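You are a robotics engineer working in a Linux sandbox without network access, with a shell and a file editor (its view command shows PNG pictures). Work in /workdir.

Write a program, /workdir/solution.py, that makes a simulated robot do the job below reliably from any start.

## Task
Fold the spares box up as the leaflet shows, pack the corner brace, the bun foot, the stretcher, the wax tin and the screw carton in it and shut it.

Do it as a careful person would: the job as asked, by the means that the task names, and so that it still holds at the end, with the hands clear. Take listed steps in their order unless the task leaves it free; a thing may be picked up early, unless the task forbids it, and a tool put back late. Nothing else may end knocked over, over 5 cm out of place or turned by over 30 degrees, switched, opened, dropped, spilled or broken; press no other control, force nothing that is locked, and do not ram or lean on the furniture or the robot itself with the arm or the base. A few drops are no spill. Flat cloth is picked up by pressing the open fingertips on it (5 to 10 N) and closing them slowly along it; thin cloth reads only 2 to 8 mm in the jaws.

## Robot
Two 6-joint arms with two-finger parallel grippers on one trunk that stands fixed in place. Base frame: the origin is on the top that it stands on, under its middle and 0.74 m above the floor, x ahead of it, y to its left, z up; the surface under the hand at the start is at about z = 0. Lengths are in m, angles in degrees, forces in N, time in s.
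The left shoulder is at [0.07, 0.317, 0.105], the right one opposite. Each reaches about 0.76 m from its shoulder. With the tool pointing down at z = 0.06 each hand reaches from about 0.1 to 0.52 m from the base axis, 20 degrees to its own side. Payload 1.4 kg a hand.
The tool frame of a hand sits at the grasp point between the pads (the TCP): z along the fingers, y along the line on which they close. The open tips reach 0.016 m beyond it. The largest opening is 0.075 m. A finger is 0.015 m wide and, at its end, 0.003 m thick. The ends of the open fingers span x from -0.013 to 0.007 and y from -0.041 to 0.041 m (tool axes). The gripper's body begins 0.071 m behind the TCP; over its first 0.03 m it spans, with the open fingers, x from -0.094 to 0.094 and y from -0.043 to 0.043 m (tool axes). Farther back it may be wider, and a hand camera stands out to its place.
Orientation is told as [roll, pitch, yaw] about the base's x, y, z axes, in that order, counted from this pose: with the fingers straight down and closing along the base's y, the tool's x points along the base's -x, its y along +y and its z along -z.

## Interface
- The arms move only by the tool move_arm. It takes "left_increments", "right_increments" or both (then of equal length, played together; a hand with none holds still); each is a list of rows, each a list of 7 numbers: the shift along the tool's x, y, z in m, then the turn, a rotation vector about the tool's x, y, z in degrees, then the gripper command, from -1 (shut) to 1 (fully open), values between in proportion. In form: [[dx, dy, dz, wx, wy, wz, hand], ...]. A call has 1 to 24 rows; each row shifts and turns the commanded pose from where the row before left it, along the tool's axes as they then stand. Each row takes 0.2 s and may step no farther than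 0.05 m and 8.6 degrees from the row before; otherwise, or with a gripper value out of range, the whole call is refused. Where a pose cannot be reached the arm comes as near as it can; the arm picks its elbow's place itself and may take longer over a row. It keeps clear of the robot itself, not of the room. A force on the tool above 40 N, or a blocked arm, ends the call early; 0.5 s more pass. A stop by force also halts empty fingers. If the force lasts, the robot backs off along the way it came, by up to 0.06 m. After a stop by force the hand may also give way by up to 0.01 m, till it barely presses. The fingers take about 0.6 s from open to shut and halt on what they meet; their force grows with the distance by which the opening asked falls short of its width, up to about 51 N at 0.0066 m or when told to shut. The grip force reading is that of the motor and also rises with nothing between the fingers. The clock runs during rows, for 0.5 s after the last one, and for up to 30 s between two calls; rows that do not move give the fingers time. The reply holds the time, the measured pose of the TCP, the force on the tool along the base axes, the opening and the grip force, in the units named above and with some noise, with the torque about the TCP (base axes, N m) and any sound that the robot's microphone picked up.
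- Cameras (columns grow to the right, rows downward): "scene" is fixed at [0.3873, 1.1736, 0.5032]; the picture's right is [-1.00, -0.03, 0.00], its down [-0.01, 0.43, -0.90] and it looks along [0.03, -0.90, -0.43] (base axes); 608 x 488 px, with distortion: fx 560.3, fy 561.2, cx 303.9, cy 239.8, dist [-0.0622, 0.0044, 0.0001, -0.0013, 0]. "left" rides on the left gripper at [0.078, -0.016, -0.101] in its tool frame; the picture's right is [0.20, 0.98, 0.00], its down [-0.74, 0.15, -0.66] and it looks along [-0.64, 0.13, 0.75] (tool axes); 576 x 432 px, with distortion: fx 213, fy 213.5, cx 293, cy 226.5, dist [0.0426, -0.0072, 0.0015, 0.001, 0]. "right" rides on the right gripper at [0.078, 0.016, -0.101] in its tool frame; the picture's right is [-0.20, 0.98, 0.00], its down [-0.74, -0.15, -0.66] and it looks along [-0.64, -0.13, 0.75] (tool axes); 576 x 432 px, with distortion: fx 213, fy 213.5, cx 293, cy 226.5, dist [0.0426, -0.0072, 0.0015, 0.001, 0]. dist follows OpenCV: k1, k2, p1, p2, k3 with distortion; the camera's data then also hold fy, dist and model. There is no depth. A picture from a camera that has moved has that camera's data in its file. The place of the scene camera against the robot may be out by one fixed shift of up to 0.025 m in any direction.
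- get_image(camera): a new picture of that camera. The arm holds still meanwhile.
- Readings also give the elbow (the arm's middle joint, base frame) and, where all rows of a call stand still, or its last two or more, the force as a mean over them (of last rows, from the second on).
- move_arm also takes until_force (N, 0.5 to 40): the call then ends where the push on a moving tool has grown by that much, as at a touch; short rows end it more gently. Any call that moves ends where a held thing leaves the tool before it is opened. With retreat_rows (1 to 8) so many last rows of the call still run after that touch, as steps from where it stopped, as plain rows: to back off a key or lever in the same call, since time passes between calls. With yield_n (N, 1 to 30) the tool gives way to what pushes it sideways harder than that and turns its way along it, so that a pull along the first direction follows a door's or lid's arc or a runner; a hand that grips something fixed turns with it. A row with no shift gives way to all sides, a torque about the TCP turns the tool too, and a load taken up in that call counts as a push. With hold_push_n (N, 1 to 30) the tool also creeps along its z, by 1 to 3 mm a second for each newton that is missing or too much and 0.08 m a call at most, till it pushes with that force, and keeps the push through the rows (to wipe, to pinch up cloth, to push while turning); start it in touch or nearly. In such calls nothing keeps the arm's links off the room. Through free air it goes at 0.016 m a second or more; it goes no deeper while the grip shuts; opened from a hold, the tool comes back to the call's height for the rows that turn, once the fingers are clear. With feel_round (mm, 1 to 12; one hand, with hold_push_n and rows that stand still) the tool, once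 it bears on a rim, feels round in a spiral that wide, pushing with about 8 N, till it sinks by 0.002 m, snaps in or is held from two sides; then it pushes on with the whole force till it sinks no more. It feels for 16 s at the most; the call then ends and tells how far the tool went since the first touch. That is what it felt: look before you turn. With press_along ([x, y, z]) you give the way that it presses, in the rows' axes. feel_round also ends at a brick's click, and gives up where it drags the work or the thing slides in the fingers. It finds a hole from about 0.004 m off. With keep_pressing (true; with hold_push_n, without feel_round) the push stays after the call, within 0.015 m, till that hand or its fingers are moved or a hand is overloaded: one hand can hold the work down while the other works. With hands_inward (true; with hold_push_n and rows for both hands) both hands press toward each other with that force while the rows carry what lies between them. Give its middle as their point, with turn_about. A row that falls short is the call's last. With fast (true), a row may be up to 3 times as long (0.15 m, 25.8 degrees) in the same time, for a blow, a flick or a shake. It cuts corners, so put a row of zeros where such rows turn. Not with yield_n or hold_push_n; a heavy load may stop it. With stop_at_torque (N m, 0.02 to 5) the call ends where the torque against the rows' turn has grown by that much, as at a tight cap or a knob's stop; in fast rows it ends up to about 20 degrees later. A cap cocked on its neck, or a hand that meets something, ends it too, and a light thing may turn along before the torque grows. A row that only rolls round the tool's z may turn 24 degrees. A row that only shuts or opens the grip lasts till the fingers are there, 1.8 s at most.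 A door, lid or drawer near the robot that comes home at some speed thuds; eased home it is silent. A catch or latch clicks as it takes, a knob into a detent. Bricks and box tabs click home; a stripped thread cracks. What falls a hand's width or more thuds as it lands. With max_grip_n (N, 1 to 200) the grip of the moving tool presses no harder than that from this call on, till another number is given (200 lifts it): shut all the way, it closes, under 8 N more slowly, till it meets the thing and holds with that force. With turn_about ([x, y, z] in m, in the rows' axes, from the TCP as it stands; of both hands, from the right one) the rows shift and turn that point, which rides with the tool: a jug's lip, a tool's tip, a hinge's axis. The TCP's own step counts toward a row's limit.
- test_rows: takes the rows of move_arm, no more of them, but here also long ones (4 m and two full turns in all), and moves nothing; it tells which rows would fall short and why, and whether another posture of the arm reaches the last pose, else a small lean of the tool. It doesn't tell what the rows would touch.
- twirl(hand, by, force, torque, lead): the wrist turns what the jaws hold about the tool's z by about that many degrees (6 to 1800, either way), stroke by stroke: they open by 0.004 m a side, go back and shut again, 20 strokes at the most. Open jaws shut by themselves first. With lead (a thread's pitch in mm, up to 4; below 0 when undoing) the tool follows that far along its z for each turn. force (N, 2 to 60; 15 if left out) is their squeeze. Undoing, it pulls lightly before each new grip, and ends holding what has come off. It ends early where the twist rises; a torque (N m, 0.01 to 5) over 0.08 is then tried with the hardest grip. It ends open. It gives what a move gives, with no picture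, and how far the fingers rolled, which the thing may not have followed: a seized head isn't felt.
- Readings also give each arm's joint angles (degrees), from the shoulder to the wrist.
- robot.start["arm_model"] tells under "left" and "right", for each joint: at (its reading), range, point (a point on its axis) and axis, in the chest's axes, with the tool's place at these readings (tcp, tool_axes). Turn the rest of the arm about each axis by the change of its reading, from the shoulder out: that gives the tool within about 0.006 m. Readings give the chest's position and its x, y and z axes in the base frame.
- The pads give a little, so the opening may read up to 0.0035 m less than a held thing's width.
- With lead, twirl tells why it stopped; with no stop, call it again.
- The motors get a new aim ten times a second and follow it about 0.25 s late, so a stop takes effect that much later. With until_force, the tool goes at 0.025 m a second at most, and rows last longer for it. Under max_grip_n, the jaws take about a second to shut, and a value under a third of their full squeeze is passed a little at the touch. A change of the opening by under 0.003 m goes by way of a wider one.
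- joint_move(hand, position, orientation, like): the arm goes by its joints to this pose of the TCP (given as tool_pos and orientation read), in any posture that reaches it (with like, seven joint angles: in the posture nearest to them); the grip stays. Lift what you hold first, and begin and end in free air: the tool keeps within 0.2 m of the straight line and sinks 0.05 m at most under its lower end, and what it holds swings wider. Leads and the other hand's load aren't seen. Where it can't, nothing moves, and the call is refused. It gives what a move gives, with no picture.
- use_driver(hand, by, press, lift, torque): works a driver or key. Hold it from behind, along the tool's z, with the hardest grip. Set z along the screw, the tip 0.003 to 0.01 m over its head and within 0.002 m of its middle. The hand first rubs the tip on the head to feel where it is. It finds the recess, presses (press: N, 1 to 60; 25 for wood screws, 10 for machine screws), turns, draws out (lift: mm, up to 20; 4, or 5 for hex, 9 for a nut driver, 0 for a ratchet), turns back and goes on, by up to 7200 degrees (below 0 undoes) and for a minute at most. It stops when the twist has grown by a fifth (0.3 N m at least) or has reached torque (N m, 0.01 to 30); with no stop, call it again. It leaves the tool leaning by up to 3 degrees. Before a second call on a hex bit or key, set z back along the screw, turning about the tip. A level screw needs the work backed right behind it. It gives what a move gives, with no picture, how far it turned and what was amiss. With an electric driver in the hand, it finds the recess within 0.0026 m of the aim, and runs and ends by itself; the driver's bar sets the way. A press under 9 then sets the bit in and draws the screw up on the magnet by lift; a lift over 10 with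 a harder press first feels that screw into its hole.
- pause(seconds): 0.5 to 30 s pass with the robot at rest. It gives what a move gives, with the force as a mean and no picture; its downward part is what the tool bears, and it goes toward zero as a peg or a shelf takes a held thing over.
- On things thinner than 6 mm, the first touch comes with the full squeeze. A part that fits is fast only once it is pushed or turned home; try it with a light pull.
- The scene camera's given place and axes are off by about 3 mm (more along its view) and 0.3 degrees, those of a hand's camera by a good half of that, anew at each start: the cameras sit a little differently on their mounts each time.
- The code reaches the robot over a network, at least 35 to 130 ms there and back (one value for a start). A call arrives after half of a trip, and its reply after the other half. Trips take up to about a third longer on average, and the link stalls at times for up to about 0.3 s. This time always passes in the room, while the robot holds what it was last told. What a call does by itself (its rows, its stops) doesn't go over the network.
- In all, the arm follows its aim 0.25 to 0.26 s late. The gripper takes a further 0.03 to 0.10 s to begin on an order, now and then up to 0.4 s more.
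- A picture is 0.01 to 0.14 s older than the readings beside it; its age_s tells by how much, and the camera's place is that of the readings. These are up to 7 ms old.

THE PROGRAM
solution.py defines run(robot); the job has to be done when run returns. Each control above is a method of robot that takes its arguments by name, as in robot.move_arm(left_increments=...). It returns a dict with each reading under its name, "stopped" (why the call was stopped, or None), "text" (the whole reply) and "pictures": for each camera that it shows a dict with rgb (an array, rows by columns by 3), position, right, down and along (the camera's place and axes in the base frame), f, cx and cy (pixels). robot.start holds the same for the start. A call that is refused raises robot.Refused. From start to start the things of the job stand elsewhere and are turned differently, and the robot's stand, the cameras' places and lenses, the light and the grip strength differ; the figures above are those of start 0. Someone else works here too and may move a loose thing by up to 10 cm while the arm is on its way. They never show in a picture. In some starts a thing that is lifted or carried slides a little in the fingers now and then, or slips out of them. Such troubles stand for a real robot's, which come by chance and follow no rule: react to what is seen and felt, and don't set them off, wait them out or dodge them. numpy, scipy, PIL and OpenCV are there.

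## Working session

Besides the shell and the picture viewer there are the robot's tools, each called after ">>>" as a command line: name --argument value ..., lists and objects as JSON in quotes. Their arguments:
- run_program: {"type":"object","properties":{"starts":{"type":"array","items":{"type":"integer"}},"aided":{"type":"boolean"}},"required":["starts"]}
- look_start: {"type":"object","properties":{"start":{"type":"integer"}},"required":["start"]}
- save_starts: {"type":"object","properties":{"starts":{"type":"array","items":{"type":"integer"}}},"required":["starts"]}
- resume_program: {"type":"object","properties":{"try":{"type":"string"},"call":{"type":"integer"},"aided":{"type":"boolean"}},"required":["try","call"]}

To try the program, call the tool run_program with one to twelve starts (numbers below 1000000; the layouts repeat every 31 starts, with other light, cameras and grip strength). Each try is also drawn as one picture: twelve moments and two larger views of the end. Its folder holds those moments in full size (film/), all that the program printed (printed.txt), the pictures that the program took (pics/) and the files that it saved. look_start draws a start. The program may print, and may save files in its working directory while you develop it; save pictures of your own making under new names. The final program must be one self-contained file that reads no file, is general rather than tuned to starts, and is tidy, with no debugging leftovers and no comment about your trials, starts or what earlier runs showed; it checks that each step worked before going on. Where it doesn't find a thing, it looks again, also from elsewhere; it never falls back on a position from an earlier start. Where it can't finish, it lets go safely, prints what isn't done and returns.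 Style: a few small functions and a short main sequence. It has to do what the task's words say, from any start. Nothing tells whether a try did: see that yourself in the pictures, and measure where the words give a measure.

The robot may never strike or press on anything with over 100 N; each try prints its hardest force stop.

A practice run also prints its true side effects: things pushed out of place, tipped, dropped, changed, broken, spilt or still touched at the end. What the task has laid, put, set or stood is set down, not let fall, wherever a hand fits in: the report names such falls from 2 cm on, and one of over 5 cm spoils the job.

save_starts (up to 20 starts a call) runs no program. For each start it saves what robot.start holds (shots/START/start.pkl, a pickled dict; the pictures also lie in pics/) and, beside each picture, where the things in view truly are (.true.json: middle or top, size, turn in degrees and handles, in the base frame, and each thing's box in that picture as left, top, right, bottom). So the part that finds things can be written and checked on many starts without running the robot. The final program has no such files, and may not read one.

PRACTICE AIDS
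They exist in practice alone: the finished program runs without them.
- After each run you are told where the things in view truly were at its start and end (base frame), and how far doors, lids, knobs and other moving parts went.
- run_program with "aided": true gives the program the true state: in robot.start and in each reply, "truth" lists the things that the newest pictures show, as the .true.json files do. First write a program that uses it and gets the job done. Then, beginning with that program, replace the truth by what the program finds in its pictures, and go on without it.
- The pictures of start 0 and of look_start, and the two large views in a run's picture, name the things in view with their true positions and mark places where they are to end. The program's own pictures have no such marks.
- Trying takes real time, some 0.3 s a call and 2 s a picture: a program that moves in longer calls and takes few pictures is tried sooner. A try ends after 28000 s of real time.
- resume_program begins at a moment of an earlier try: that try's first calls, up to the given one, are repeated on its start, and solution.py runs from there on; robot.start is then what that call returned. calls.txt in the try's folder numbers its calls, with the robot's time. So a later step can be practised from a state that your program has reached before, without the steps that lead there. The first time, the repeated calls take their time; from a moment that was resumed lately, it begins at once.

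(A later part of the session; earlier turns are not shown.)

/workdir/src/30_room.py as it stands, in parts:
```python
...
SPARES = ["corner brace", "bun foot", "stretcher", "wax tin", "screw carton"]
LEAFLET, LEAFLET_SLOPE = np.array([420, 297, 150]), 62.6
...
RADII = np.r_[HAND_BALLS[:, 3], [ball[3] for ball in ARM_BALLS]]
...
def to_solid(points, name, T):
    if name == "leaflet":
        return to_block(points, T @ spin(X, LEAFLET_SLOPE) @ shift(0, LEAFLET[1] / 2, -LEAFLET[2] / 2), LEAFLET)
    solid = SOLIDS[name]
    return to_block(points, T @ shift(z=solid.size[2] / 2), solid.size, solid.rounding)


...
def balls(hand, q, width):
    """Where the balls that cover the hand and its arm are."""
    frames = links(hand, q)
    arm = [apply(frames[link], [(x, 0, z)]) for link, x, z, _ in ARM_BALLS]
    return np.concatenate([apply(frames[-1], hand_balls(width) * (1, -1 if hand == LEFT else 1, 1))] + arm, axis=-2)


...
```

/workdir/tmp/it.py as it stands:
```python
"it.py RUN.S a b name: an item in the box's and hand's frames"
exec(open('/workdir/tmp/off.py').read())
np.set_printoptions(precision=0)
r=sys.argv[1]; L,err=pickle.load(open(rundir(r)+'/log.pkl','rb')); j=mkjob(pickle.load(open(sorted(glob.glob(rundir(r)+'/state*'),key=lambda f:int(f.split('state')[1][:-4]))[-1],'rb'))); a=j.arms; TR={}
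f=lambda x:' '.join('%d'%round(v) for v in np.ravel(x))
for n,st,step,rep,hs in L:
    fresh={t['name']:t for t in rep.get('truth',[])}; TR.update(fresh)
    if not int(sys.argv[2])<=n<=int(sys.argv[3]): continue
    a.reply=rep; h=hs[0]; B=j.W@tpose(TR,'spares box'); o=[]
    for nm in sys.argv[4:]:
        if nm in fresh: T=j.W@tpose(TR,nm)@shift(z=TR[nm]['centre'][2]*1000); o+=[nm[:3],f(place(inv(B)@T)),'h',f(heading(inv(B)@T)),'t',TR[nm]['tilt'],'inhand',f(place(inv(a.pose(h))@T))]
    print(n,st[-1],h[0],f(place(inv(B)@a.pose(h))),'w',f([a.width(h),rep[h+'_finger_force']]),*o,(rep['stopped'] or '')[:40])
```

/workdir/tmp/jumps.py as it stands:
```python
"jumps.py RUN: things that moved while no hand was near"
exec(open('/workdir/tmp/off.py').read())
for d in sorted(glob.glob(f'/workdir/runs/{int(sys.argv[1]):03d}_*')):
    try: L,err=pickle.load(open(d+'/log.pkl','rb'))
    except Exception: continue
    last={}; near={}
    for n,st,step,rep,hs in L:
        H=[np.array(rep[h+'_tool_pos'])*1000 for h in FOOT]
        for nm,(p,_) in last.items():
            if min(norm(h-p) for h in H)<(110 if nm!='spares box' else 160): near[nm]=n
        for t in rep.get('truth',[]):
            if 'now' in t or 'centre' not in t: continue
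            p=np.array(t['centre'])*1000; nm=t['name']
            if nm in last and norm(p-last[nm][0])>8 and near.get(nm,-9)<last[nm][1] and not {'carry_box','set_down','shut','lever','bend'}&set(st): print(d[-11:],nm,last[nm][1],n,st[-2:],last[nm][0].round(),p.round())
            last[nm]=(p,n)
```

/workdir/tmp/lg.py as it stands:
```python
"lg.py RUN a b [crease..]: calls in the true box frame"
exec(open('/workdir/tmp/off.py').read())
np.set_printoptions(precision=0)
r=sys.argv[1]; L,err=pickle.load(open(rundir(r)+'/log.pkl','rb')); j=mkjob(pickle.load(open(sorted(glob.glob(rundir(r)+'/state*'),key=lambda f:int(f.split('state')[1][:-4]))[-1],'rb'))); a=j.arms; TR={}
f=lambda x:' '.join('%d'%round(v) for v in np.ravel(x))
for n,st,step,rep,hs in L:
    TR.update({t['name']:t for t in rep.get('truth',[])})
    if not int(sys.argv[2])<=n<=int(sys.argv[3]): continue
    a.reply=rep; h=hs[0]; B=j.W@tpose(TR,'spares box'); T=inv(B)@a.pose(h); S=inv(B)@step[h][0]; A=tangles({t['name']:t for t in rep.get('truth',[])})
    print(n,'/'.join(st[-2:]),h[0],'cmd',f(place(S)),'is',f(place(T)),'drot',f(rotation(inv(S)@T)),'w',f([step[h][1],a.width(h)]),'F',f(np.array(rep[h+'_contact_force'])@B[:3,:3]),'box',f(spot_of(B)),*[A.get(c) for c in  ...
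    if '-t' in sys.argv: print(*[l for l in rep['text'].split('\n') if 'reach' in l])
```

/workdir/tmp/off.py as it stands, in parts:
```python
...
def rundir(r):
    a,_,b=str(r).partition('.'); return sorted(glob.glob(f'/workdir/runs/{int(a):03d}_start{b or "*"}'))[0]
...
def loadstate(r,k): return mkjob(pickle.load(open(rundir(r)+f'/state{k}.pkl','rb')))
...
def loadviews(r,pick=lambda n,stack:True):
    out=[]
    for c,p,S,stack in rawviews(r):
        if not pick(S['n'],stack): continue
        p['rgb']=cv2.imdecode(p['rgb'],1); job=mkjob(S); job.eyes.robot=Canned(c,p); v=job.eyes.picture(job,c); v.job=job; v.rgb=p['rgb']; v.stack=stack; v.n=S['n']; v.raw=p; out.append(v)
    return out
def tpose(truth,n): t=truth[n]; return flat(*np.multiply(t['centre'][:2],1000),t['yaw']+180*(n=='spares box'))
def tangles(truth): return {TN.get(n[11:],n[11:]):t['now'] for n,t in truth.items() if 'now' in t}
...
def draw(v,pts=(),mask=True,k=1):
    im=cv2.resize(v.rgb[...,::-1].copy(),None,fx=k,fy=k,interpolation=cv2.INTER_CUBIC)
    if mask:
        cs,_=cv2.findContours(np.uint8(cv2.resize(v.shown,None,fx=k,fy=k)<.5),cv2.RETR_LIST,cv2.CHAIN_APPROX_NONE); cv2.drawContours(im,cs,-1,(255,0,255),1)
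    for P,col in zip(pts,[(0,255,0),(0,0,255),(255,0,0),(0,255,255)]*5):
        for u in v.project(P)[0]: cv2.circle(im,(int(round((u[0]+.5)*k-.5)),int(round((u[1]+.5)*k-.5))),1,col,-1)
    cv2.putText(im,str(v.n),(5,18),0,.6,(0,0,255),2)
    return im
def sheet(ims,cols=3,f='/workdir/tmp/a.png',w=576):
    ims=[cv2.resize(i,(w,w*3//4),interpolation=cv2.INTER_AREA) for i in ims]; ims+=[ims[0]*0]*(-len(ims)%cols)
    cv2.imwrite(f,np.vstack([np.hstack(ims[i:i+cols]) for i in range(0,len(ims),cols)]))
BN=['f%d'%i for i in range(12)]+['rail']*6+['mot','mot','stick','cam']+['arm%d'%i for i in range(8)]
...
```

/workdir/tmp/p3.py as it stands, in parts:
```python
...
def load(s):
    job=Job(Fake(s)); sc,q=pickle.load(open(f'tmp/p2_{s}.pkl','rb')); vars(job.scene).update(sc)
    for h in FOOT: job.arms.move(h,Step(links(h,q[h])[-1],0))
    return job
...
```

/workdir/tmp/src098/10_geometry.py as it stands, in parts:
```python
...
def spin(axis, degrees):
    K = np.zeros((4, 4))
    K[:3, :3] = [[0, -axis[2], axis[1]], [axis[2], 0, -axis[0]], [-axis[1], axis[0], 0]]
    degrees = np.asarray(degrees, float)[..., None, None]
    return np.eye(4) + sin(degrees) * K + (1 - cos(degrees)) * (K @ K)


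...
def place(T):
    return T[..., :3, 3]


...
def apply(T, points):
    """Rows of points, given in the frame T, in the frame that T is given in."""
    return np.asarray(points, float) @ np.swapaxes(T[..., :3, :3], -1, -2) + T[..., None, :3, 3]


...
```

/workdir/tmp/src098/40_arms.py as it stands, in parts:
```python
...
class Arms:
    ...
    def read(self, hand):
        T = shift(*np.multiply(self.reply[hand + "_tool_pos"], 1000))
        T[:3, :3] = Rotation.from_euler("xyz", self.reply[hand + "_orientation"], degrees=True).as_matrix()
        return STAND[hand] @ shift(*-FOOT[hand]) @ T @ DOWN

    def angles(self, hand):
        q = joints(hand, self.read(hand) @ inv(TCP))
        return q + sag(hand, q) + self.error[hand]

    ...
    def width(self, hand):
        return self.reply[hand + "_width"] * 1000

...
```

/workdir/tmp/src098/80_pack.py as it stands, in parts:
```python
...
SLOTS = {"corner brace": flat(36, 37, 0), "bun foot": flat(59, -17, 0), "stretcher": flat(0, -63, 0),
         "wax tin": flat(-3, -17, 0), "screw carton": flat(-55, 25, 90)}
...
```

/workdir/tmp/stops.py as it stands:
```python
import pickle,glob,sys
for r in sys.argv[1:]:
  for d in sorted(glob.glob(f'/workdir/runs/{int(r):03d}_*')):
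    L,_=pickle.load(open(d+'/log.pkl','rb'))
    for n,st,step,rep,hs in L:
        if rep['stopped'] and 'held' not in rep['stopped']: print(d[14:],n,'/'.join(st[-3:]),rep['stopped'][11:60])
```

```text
truly, parts that move: spares box right front ear turns from 90 (shut) to 0 (open) degrees: -0 at the start, -14.4 to 136 on the way, 89.6 at the end; spares box right side turns from 90 (shut) to 0 (open) degrees: 0 at the start, 0 to 141.5 on the way, 89.5 at the end; spares box right back ear turns from 90 (shut) to 0 (open) degrees: 0 at the start, -14.4 to 167.3 on the way, 90.2 at the end; spares box left lid wing turns from 90 (shut) to 0 (open) degrees: 0 at the start, 0 to 117.8 on the way, 87.9 at the end; spares box front wall turns from 90 (shut) to 0 (open) degrees: -0 at the start, -0.5 to 91 on the way, 89.5 at the end; spares box wall top turns from 90 (shut) to 0 (open) degrees: -0 at the start, -1.7 to 89.5 on the way, 82.7 at the end; spares box inner wall turns from 90 (shut) to 0 (open) degrees: -0 at the start, -0 to 122.4 on the way, 96.5 at the end; spares box back wall turns from 90 (shut) to 0 (open) degrees: -0 at the start, -2.8 to 90.5 on the way, 90.4 at the end
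|0@0 |1@65 (-15,0,180) LS=84 |2@97 pick BF:l s0 l0 w51 CARRY[271. 197.   3.]->[272. 192.   3.] |3@125 (35,12,0) RS=81 |4@156 ((30,-245,125,25),25,(-90,0)) LFE=80 |5@172 ((30,-245,125,25),0,(90,0)) RFE=79 |6@183 ((50,-262,100,35),0,(-90,0)) LBE=91 |7@199 ((50,-262,135,35),25,(90,0)) RBE=91 |8@215 (0,12,0) IW=50 |9@250 ((30,-245,125,25),) !275 ['heard: click, click']
FW=87 |10@280 pick CB:l s0 l0 w36 |11@298 pick BF:l s0 l0 w51 |12@316 pick STR:l s0 l-12 w18 |13@335 pick WT:r s0 l12 w51 |14@358 pick SC:r s0 l-12 w42 pick SC:l s0 l0 w40 |15@395 CARRY[265. 426.  -1.]->[271. 421.  -2.] |16@404 (35,0,180) LW=65 |17@434 (15,12,0) RW=92/96.0 |18@468 (-35,12,180) FLA=99 |19@502 CARRY[272. 212.   4.]->[274. 218.   5.] |20@511 (90,25) BW=89 LID=91 DONE 535 1339.0 cpu124

start 53: the program ran to its end; ended at 1323 s after 534 calls; force stops 0; side effects: none; picture: runs/100_start53/film.png
truly, at the start (base frame, m): spares box middle [0.351, 0.346, 0.002], turned 121.0 degrees; corner brace middle [0.398, 0.599, 0.016], turned 156.0 degrees; spares box inside top [0.35, 0.345, 0.003], turned 121.0 degrees; bun foot middle [0.609, 0.471, 0.014], turned -88.0 degrees; stretcher middle [0.645, 0.667, 0.011], turned -4.0 degrees; wax tin middle [0.333, -0.102, 0.011], turned -61.0 degrees; screw carton middle [0.106, -0.125, 0.013], turned 75.0 degrees; spares box right side middle [0.285, 0.454, 0.002], turned to 0.0 degrees (shut 90.0, open 0.0); spares box right front ear middle [0.379, 0.511, 0.002], turned to -0.0 degrees (shut 90.0, open 0.0); spares box right back ear middle [0.192, 0.397, 0.002], turned to 0.0 degrees (shut 90.0, open 0.0); tape measure middle [0.198, -0.071, 0.019], turned -49.0 degrees; spares box right lid wing middle [0.105, 0.332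, 0.002], turned to 0.0 degrees (shut 90.0, open 0.0); spares box front wall middle [0.445, 0.403, 0.002], turned to -0.0 degrees (shut 90.0, open 0.0); spares box back wall middle [0.257, 0.288, 0.002], turned to -0.0 degrees (shut 90.0, open 0.0); spares box wall top middle [0.469, 0.418, 0.002], turned to -0.0 degrees (shut 90.0, open 0.0); spares box inner wall middle [0.494, 0.433, 0.002], turned to -0.0 degrees (shut 90.0, open 0.0)
truly, at the end (base frame, m): spares box right lid wing middle [0.304, 0.356, 0.029], turned to 91.0 degrees (shut 90.0, open 0.0); spares box right side middle [0.301, 0.361, 0.027], turned to 89.5 degrees (shut 90.0, open 0.0); spares box right back ear middle [0.276, 0.279, 0.027], turned to 90.0 degrees (shut 90.0, open 0.0); spares box lid middle [0.38, 0.296, 0.049], turned to 92.2 degrees (shut 90.0, open 0.0); spares box back wall middle [0.333, 0.233, 0.027], turned to 90.5 degrees (shut 90.0, open 0.0); spares box wall top middle [0.431, 0.365, 0.053], turned to 83.0 degrees (shut 90.0, open 0.0); spares box inner wall middle [0.429, 0.362, 0.028], turned to 96.1 degrees (shut 90.0, open 0.0); spares box front wall middle [0.433, 0.367, 0.027], turned to 89.5 degrees (shut 90.0, open 0.0); spares box left lid wing middle [0.46, 0.239, 0.029], turned to 87.9 degrees (shut 90.0, open 0.0); spares box left side middle [0.464, 0.239, 0.027], turned to 89.5 degrees (shut 90.0, open 0.0); tape measure middle [0.198, -0.071, 0.019], turned -49.0 degrees; leaflet middle [0.548, 0.13, 0.133], turned -125.0 degrees
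truly, parts that move: spares box right side turns from 90 (shut) to 0 (open) degrees: 0 at the start, 0 to 139.1 on the way, 89.5 at the end; spares box right front ear turns from 90 (shut) to 0 (open) degrees: -0 at the start, -9.3 to 136.4 on the way, 89.6 at the end; spares box right back ear turns from 90 (shut) to 0 (open) degrees: 0 at the start, -9.2 to 167.6 on the way, 90 at the end; spares box right lid wing turns from 90 (shut) to 0 (open) degrees: 0 at the start, 0 to 159.2 on the way, 91 at the end; spares box front wall turns from 90 (shut) to 0 (open) degrees: -0 at the start, -0.5 to 91.2 on the way, 89.5 at the end; spares box back wall turns from 90 (shut) to 0 (open) degrees: -0 at the start, -4.2 to 90.5 on the way, 90.5 at the end; spares box wall top turns from 90 (shut) to 0 (open) degrees: -0 at the start, -2.1 to 88 on the way, 83 at the end; spares box inner wall turns from 90 (shut) to 0 (open) degrees: -0 at the start, -0 to 122.5 on the way, 96.1 at the end
|0@0 |1@63 (35,12,180) LS=84 |2@95 CARRY[267. 202.   3.]->[263. 202.   3.] |3@104 (35,22,0) RS=79 |4@138 ((30,-245,125,25),25,(-90,10)) LFE=77 |5@154 ((30,-245,100,25),0,(90,0)) RFE=79/None |6@170 ((50,-262,100,35),0,(-90,0)) LBE=91 |7@186 ((50,-262,100,35),25,(90,0)) RBE=91 |8@197 (0,12,0) IW=49 |9@229 ((30,-245,125,25),) !254 ['heard: click, click']
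FW=90 |10@259 pick CB:l s0 l0 w36 |11@279 pick BF:l s0 l0 w51 |12@297 pick STR:l s0 l30 w18 pick STR:l s0 l0 w19 |13@332 pick WT:r s0 l0 w51 pick WT:l s0 l0 w50 |14@372 pick SC:r s0 l0 w40 pick SC:l s0 l0 w40 |15@410 CARRY[263. 423.  -1.]->[272. 414.  -2.] |16@419 (35,0,180) LW=64 |17@444 (15,12,0) RW=91 |18@470 (-35,12,180) FLA=99 |19@501 CARRY[272. 212.   4.]->[274. 214.   5.] |20@510 (90,50) BW=90 LID=91 DONE 534 1323.3 cpu127

start 55: the program ran to its end; ended at 1373 s after 562 calls; force stops 1, the hardest at 40 N; side effects: none; picture: runs/100_start55/film.png
truly, at the start (base frame, m): spares box middle [0.325, 0.311, 0.002], turned 119.0 degrees; corner brace middle [0.514, 0.538, 0.016], turned 73.0 degrees; spares box inside top [0.324, 0.311, 0.003], turned 119.0 degrees; bun foot middle [0.619, 0.445, 0.014], turned 87.0 degrees; stretcher middle [0.74, 0.476, 0.011], turned -43.0 degrees; wax tin middle [0.236, -0.263, 0.011], turned -138.0 degrees; screw carton middle [0.301, -0.127, 0.013], turned -149.0 degrees; spares box right side middle [0.264, 0.423, 0.002], turned to 0.0 degrees (shut 90.0, open 0.0); spares box right front ear middle [0.36, 0.476, 0.002], turned to -0.0 degrees (shut 90.0, open 0.0); tape measure middle [0.198, -0.071, 0.019], turned -49.0 degrees; spares box right back ear middle [0.168, 0.37, 0.002], turned to 0.0 degrees (shut 90.0, open 0.0); spares box right lid wing middle [0.078, 0.308, 0.002], turned to 0.0 degrees (shut 90.0, open 0.0); spares box front wall middle [0.421, 0.365, 0.002], turned to -0.0 degrees (shut 90.0, open 0.0); spares box wall top middle [0.446, 0.379, 0.002], turned to -0.0 degrees (shut 90.0, open 0.0); spares box inner wall middle [0.471, 0.392, 0.002], turned to -0.0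 degrees (shut 90.0, open 0.0); spares box back wall middle [0.229, 0.258, 0.002], turned to -0.0 degrees (shut 90.0, open 0.0)
truly, at the end (base frame, m): spares box right lid wing middle [0.31, 0.354, 0.029], turned to 95.7 degrees (shut 90.0, open 0.0); spares box right side middle [0.306, 0.36, 0.027], turned to 89.5 degrees (shut 90.0, open 0.0); spares box right back ear middle [0.283, 0.278, 0.027], turned to 90.2 degrees (shut 90.0, open 0.0); spares box lid middle [0.386, 0.297, 0.049], turned to 92.2 degrees (shut 90.0, open 0.0); spares box back wall middle [0.341, 0.233, 0.027], turned to 90.5 degrees (shut 90.0, open 0.0); spares box wall top middle [0.436, 0.367, 0.053], turned to 81.4 degrees (shut 90.0, open 0.0); spares box inner wall middle [0.434, 0.364, 0.028], turned to 97.7 degrees (shut 90.0, open 0.0); spares box front wall middle [0.438, 0.37, 0.027], turned to 89.5 degrees (shut 90.0, open 0.0); spares box left lid wing middle [0.467, 0.243, 0.029], turned to 87.9 degrees (shut 90.0, open 0.0); spares box left side middle [0.472, 0.242, 0.027], turned to 89.5 degrees (shut 90.0, open 0.0); tape measure middle [0.198, -0.071, 0.019], turned -49.0 degrees; leaflet middle [0.578, 0.119, 0.133], turned -127.0 degrees
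truly, parts that move: spares box right side turns from 90 (shut) to 0 (open) degrees: 0 at the start, 0 to 142.6 on the way, 89.5 at the end; spares box right front ear turns from 90 (shut) to 0 (open) degrees: -0 at the start, -17.5 to 136.6 on the way, 89.6 at the end; spares box right back ear turns from 90 (shut) to 0 (open) degrees: 0 at the start, -17.5 to 165.9 on the way, 90.2 at the end; spares box right lid wing turns from 90 (shut) to 0 (open) degrees: 0 at the start, 0 to 167.1 on the way, 95.7 at the end; spares box front wall turns from 90 (shut) to 0 (open) degrees: -0 at the start, -0.8 to 90.8 on the way, 89.5 at the end; spares box wall top turns from 90 (shut) to 0 (open) degrees: -0 at the start, -1.9 to 87.4 on the way, 81.4 at the end; spares box inner wall turns from 90 (shut) to 0 (open) degrees: -0 at the start, -0 to 122.4 on the way, 97.7 at the end; spares box back wall turns from 90 (shut) to 0 (open) degrees: -0 at the start, -4.2 to 90.5 on the way, 90.5 at the end
|0@0 <wax tin 61 err[ 466. -448.] 0 s0.34 t0> <wax tin 66 err[-1.  1.] 0 s0.48 t0> |1@71 (0,12,180) LS=83 |2@103 CARRY[267. 202.   3.]->[262. 204.   3.] |3@112 (35,22,0) Trying again: the left arm fell short (stopped in row 3 (left hand): the force on the tool passed its limit at 40 N (the readings are from after the stop)).
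RS=48 (35,12,0) RS=82 |4@159 ((30,-245,100,25),25,(-90,10)) LFE=80/77.7 |5@175 ((30,-245,100,25),0,(90,0)) RFE=79/None |6@186 ((50,-262,100,35),0,(-90,0)) LBE=89 |7@202 ((30,-245,125,25),25,(90,12)) RBE=91 |8@218 (0,12,0) IW=50 |9@247 ((30,-245,125,25),) !272 ['heard: click, click']
FW=87 |10@277 pick CB:l s0 l0 w35 |11@295 pick BF:l s0 l0 w51 |12@313 pick STR:l s12 l30 w16 pick STR:l s0 l0 w19 |13@347 pick WT:r s0 l0 w50 pick WT:l s0 l0 w50 |14@387 pick SC:r s0 l0 w40 pick SC:l s0 l0 w40 |15@425 CARRY[265. 426.  -1.]->[268. 422.  -2.] |16@434 (0,0,180) LW=64 |17@464 (15,22,0) RW=96 |18@499 (-35,12,180) FLA=98 |19@529 CARRY[272. 212.   4.]->[275. 215.   5.] |20@538 (90,0) BW=89 LID=89/92.2 DONE 562 1373.3 cpu133
```

```bash
cd /workdir; cat > tmp/end.py <<'E'
"end.py RUN: where the spares last truly were in the box, and how far the other things moved"
exec(open('/workdir/tmp/off.py').read())
f=lambda x:','.join('%d'%round(v) for v in np.ravel(x))
for d in sorted(glob.glob(f'/workdir/runs/{int(sys.argv[1]):03d}_*')):
    L,_=pickle.load(open(d+'/log.pkl','rb')); last={}; first={}; mv=[]; TR={}
    for n,st,step,rep,hs in L:
        fr={t['name']:t for t in rep.get('truth',[])}; TR.update(fr)
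        for nm in SPARES:
            if nm in fr and 'spares box' in fr: last[nm]=(n,place(inv(tpose(fr,'spares box'))@tpose(fr,nm))[:2]-place(SLOTS[nm])[:2],fr[nm]['tilt'])
        for nm in('leaflet','tape measure'):
            if nm in fr:
                p=np.array(fr[nm]['centre'])*1000
                if norm(p-first.setdefault(nm,p))>2.5: mv.append((nm,n,st[-2:],f(p-first[nm]))); first[nm]=p
    print(d[14:],*[f'{f(v[1])}'+f' t{v[2]}'*bool(v[2]) for v in last.values()],'n',min(v[0] for v in last.values()),'flap',tangles(TR)['flap'],*mv)
E
python3 tmp/end.py 98; python3 tmp/end.py 100; python3 tmp/jumps.py 100; python3 tmp/stops.py 100; python3 tmp/lg.py 100.40 490 494 flap -q; python3 tmp/lg.py 98.8 125 129 "right side" -q
```

```text
098_start0 0,3 -1,1 -5,0 -2,1 -2,4 n 541 flap 99.3
098_start11 2,6 -3,3 -3,3 0,4 -1,11 n 551 flap 94.4
098_start13 0,5 1,5 2,6 0,5 -1,2 n 556 flap 99.0
098_start14 -1,6 -1,2 -3,0 -2,0 -1,0 n 579 flap 97.6 ('leaflet', 387, ['carry_spare', 'take_hold'], '20,-5,0')
098_start15 2,2 0,1 0,0 0,-2 0,0 n 540 flap 99.1
098_start2 1,4 -1,3 0,1 -3,2 -2,2 n 568 flap 99.6
098_start25 1,2 0,3 -3,2 0,5 1,4 n 563 flap 100.4
098_start26 2,1 2,-2 1,-2 0,-1 -1,-2 n 551 flap 99.7
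098_start30 -3,3 -2,2 -4,3 -3,5 1,4 n 575 flap 99.6
098_start8 -2,3 0,-2 -5,0 -2,-3 -1,2 n 519 flap 99.0
100_start32 -2,-2 -3,1 -1,-2 -5,-3 -1,1 n 552 flap 99.6
100_start35 1,6 0,3 -1,4 1,3 0,-1 n 560 flap 99.3
100_start37 1,1 -2,-2 -5,1 -1,-2 -1,-3 n 560 flap 99.3 ('leaflet', 362, ['carry_spare', 'take_hold'], '3,2,0')
100_start40 -5,11 0,4 -4,0 0,0 0,8 n 542 flap 97.0
100_start41 0,2 -2,-2 -4,-1 -1,-2 -1,0 n 546 flap 99.7
100_start43 3,2 -3,-3 -5,-1 -1,0 -2,-8 n 529 flap 99.1
100_start48 4,3 0,1 2,1 0,2 -1,2 n 522 flap 99.1
100_start49 -8,5 -1,1 -3,1 -3,1 -2,-1 n 534 flap 99.6
100_start53 7,0 1,-1 -2,5 2,1 3,2 n 533 flap 99.4
100_start55 -3,2 -4,-1 -2,0 -1,4 -1,5 n 561 flap 99.2
100_start48 spares box 238 239 ['lock_front'] [367. 287.   2.] [366. 287.  11.]
100_start32 81 fold_up/lever row 2 (left hand): the force on the tool passed i
100_start32 472 fold_up/lever row 2 (left hand): the force on the tool passed i
100_start43 249 fold_up/lever row 2 (left hand): the force on the tool passed i
100_start48 420 fold_up/lever row 2 (left hand): the force on the tool passed i
100_start55 131 fold_up/lever row 3 (left hand): the force on the tool passed i
490 fold_up/lever l cmd 34 -310 0 is 31 -315 1 drot 1 1 0 w 45 45 F 0 -1 18 box 269 419 -2 38.6 q -24 2 128 40 -2 24
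491 fold_up/lever l cmd 34 -309 0 is 31 -307 2 drot -1 1 0 w 29 29 F 1 -1 16 box 269 418 -2 44.3 q -23 1 128 39 -1 24
492 fold_up/lever l cmd 37 -291 -1 is 35 -291 3 drot -2 2 0 w 1 3 F 3 -6 16 box 271 423 -3 121.0 q -2 30 100 69 -31 47
493 lever/set_jaws l cmd 34 -294 -1 is 31 -295 21 drot -2 2 0 w 12 12 F 1 0 0 box 269 425 -2 103.8 q -3 27 98 72 -31 47
494 let_go l cmd 32 -297 21 is 33 -295 22 drot 4 1 -3 w 12 12 F 1 0 0 box 268 427 -2 109.9 q -1 32 94 76 -32 47
125 fold_up/lever l cmd -122 36 0 is -129 32 0 drot -2 1 0 w 52 52 F -1 1 16 box 264 198 2 33.1 q 26 -2 132 40 2 -20
126 fold_up/lever l cmd -119 36 0 is -120 32 0 drot 0 1 0 w 36 36 F -3 -1 17 box 261 198 2 40.6 q 26 -2 132 39 1 -21
127 fold_up/lever l cmd -100 37 -1 is -100 34 2 drot 2 2 -1 w 1 2 F -5 3 18 box 269 199 3 121.7 q 2 26 106 66 31 -46
128 lever/set_jaws l cmd -104 35 -1 is -100 33 17 drot 4 2 -2 w 12 4 F 0 -1 -1 box 272 199 2 116.7 q 2 24 105 68 30 -46
129 let_go l cmd -107 32 17 is -105 33 14 drot -3 0 2 w 12 12 F -1 0 0 box 278 198 1 110.0 q 1 27 102 71 31 -46
```

```bash
cd /workdir && python3 tmp/it.py 100.32 99 106 stretcher; python3 tmp/it.py 100.37 286 293 "corner brace"; python3 tmp/it.py 100.40 291 310 "bun foot"; python3 tmp/it.py 100.35 301 326 stretcher; python3 tmp/lg.py 100.37 360 365 -q; cat > tmp/t.py <<'E'
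exec(open('/workdir/tmp/off.py').read())
np.set_printoptions(precision=0)
L,err=pickle.load(open(rundir('100.37')+'/log.pkl','rb')); j=loadstate('100.37',13); a=j.arms
for n,st,step,rep,hs in L:
    if 360<=n<=364:
        a.reply=rep; q=a.angles('right'); c=balls('right',q,a.width('right')); d=to_solid(c,'leaflet',j.scene.places['leaflet'])-RADII
        k=np.argsort(d)[:3]; T=j.scene.places['leaflet']@spin(X,LEAFLET_SLOPE)
        print(n,[(BN[i],round(d[i]),apply(inv(T),c[i:i+1])[0]) for i in k])
V=loadviews('100.40',lambda n,st:n in(304,))+loadviews('100.55',lambda n,st:n in(66,))+loadviews('100.37',lambda n,st:n in(361,))+loadviews('100.35',lambda n,st:n in(303,))
sheet([draw(v) for v in V],2)
E
python3 tmp/t.py
```

```text
100 travel l 155 229 92 w 0 39 str 195 218 11 h -116 t 0 inhand 7 4 91 
103 travel l 180 190 55 w 45 0 str 139 254 11 h -116 t 0 inhand -13 65 59 
105 let_go l 179 189 54 w 45 0 str 139 254 11 h -116 t 0 inhand -14 63 59 
106 let_go r 274 -401 284 w 0 39 str 139 254 11 h -116 t 0 inhand -235 409 548 
287 travel l -155 222 100 w 0 41 cor -193 250 16 h -11 t 0 inhand 23 12 93 
290 travel l -214 245 72 w 60 0 cor -176 198 16 h -11 t 0 inhand -31 -51 57 
292 let_go l -213 244 72 w 60 0 cor -176 198 16 h -11 t 0 inhand -31 -50 56 
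293 let_go r 204 -413 294 w 0 39 cor -176 198 16 h -11 t 0 inhand -158 567 497 
292 travel l -175 242 102 w 0 42 bun -185 223 14 h 18 t 0 inhand 23 -31 82 
295 travel l -202 218 62 w 75 0 bun -209 126 14 h 20 t 0 inhand 59 -78 33 
297 let_go l -202 218 63 w 75 0 bun -209 126 14 h 20 t 0 inhand 59 -78 34 
298 let_go r 252 -377 287 w 0 42 bun -209 126 14 h 20 t 0 inhand -114 569 451 
299 set_jaws l -202 218 63 w 75 0 bun -209 126 14 h 20 t 0 inhand 59 -78 34 
300 let_go l -202 218 116 w 75 0 bun -209 126 14 h 20 t 0 inhand 74 -79 84 
301 travel l -14 2 114 w 0 41 bun -209 126 14 h 20 t 0 inhand 241 -1 70 
303 travel l -178 237 101 w 0 42 bun -209 126 14 h 20 t 0 inhand 92 -91 64 
305 travel l -94 252 120 w 0 41 bun -209 126 14 h 20 t 0 inhand -8 199 25 
307 travel l -259 136 86 w 0 41 bun -209 126 14 h 20 t 0 inhand 38 -15 78 
310 travel l -231 124 63 w 75 0 bun -209 126 14 h 20 t 0 inhand -7 -5 53 
302 travel l -55 407 58 w 45 0 str 42 424 11 h 157 t 0 inhand -34 -11 104 
304 take_hold l -12 430 20 w 45 0 str 42 424 11 h 157 t 0 inhand -34 -10 43 
305 take_hold l -12 433 18 w 21 0 str 47 421 11 h 158 t 0 inhand -42 -15 42 
306 set_jaws l -12 431 17 w 0 0 str 64 427 11 h 143 t 0 inhand -51 -8 56 
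307 let_go l -12 433 20 w 0 0 str 64 427 11 h 143 t 0 inhand -49 -11 57 
308 let_go r 255 -372 286 w 0 42 str 64 427 11 h 143 t 0 inhand -387 370 681 
309 set_jaws l -12 432 15 w 20 0 str 64 427 11 h 143 t 0 inhand -52 -8 55 
310 let_go l -53 412 53 w 20 0 str 64 427 11 h 143 t 0 inhand -50 -11 114 
311 travel l -13 33 179 w 0 40 str 64 427 11 h 143 t 0 inhand 109 336 253 
312 travel l -71 -38 179 w 0 40 str 64 427 11 h 143 t 0 inhand 76 417 288 
314 travel l 35 290 144 w 0 41 str 64 427 11 h 143 t 0 inhand -23 2 192 
315 travel l 31 322 134 w 0 40 str 64 427 11 h 143 t 0 inhand 4 -9 165 
318 travel l 85 355 59 w 45 0 str 64 427 11 h 143 t 0 inhand -15 10 88 
320 take_hold l 84 405 21 w 45 0 str 64 427 11 h 143 t 0 inhand -16 11 25 
321 take_hold l 85 403 15 w 21 0 str 59 424 11 h 140 t 0 inhand -24 12 20 
322 set_jaws l 86 405 16 w 16 16 str 64 432 11 h 129 t 0 inhand -23 8 25 
323 carry_spare l 84 370 32 w 15 16 str 63 398 25 h 127 t 1 inhand -21 7 27 
324 travel l -4 254 71 w 15 16 str 10 281 60 h 64 t 16 inhand -19 5 25 
325 travel l -83 152 80 w 15 16 str -57 170 74 h 37 t 1 inhand -19 5 25 
326 set_down l -76 153 23 w 15 16 str -50 172 18 h 37 t 1 inhand -20 5 25 
360 take_hold/travel r cmd 236 -418 63 is 237 -417 63 drot 0 0 0 w 75 75 F 0 0 0 box 285 217 6 q 25 -6 121 51 5 -15
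362 carry_spare/take_hold r cmd 240 -402 3 is 242 -401 7 drot 0 0 0 w 75 75 F 0 0 0 box 285 217 6 q 26 1 128 36 5 -14
363 carry_spare/take_hold r cmd 240 -402 3 is 241 -402 3 drot 0 0 0 w 52 52 F -1 -1 0 box 285 217 6 q 26 2 128 36 5 -14
364 take_hold/set_jaws r cmd 240 -402 3 is 241 -402 3 drot 0 0 0 w 0 50 F -1 -1 0 box 285 217 6 q 26 2 128 36 5 -14
365 transfer/carry_spare r cmd 238 -412 42 is 238 -413 37 drot 0 0 0 w 0 50 F 0 1 -1 box 285 217 6 q 25 -3 125 45 5 -15
360 [('rail', 32, array([259., 202.,   5.])), ('arm0', 44, array([271., 272.,  64.])), ('rail', 53, array([250., 174.,  57.]))]
362 [('arm0', 12, array([255., 223.,  36.])), ('rail', 15, array([242., 153., -24.])), ('rail', 20, array([234., 126.,  29.]))]
363 [('arm0', 11, array([255., 220.,  34.])), ('rail', 16, array([243., 150., -26.])), ('rail', 19, array([234., 122.,  27.]))]
364 [('arm0', 11, array([255., 220.,  34.])), ('rail', 16, array([243., 150., -25.])), ('rail', 20, array([234., 122.,  27.]))]
```

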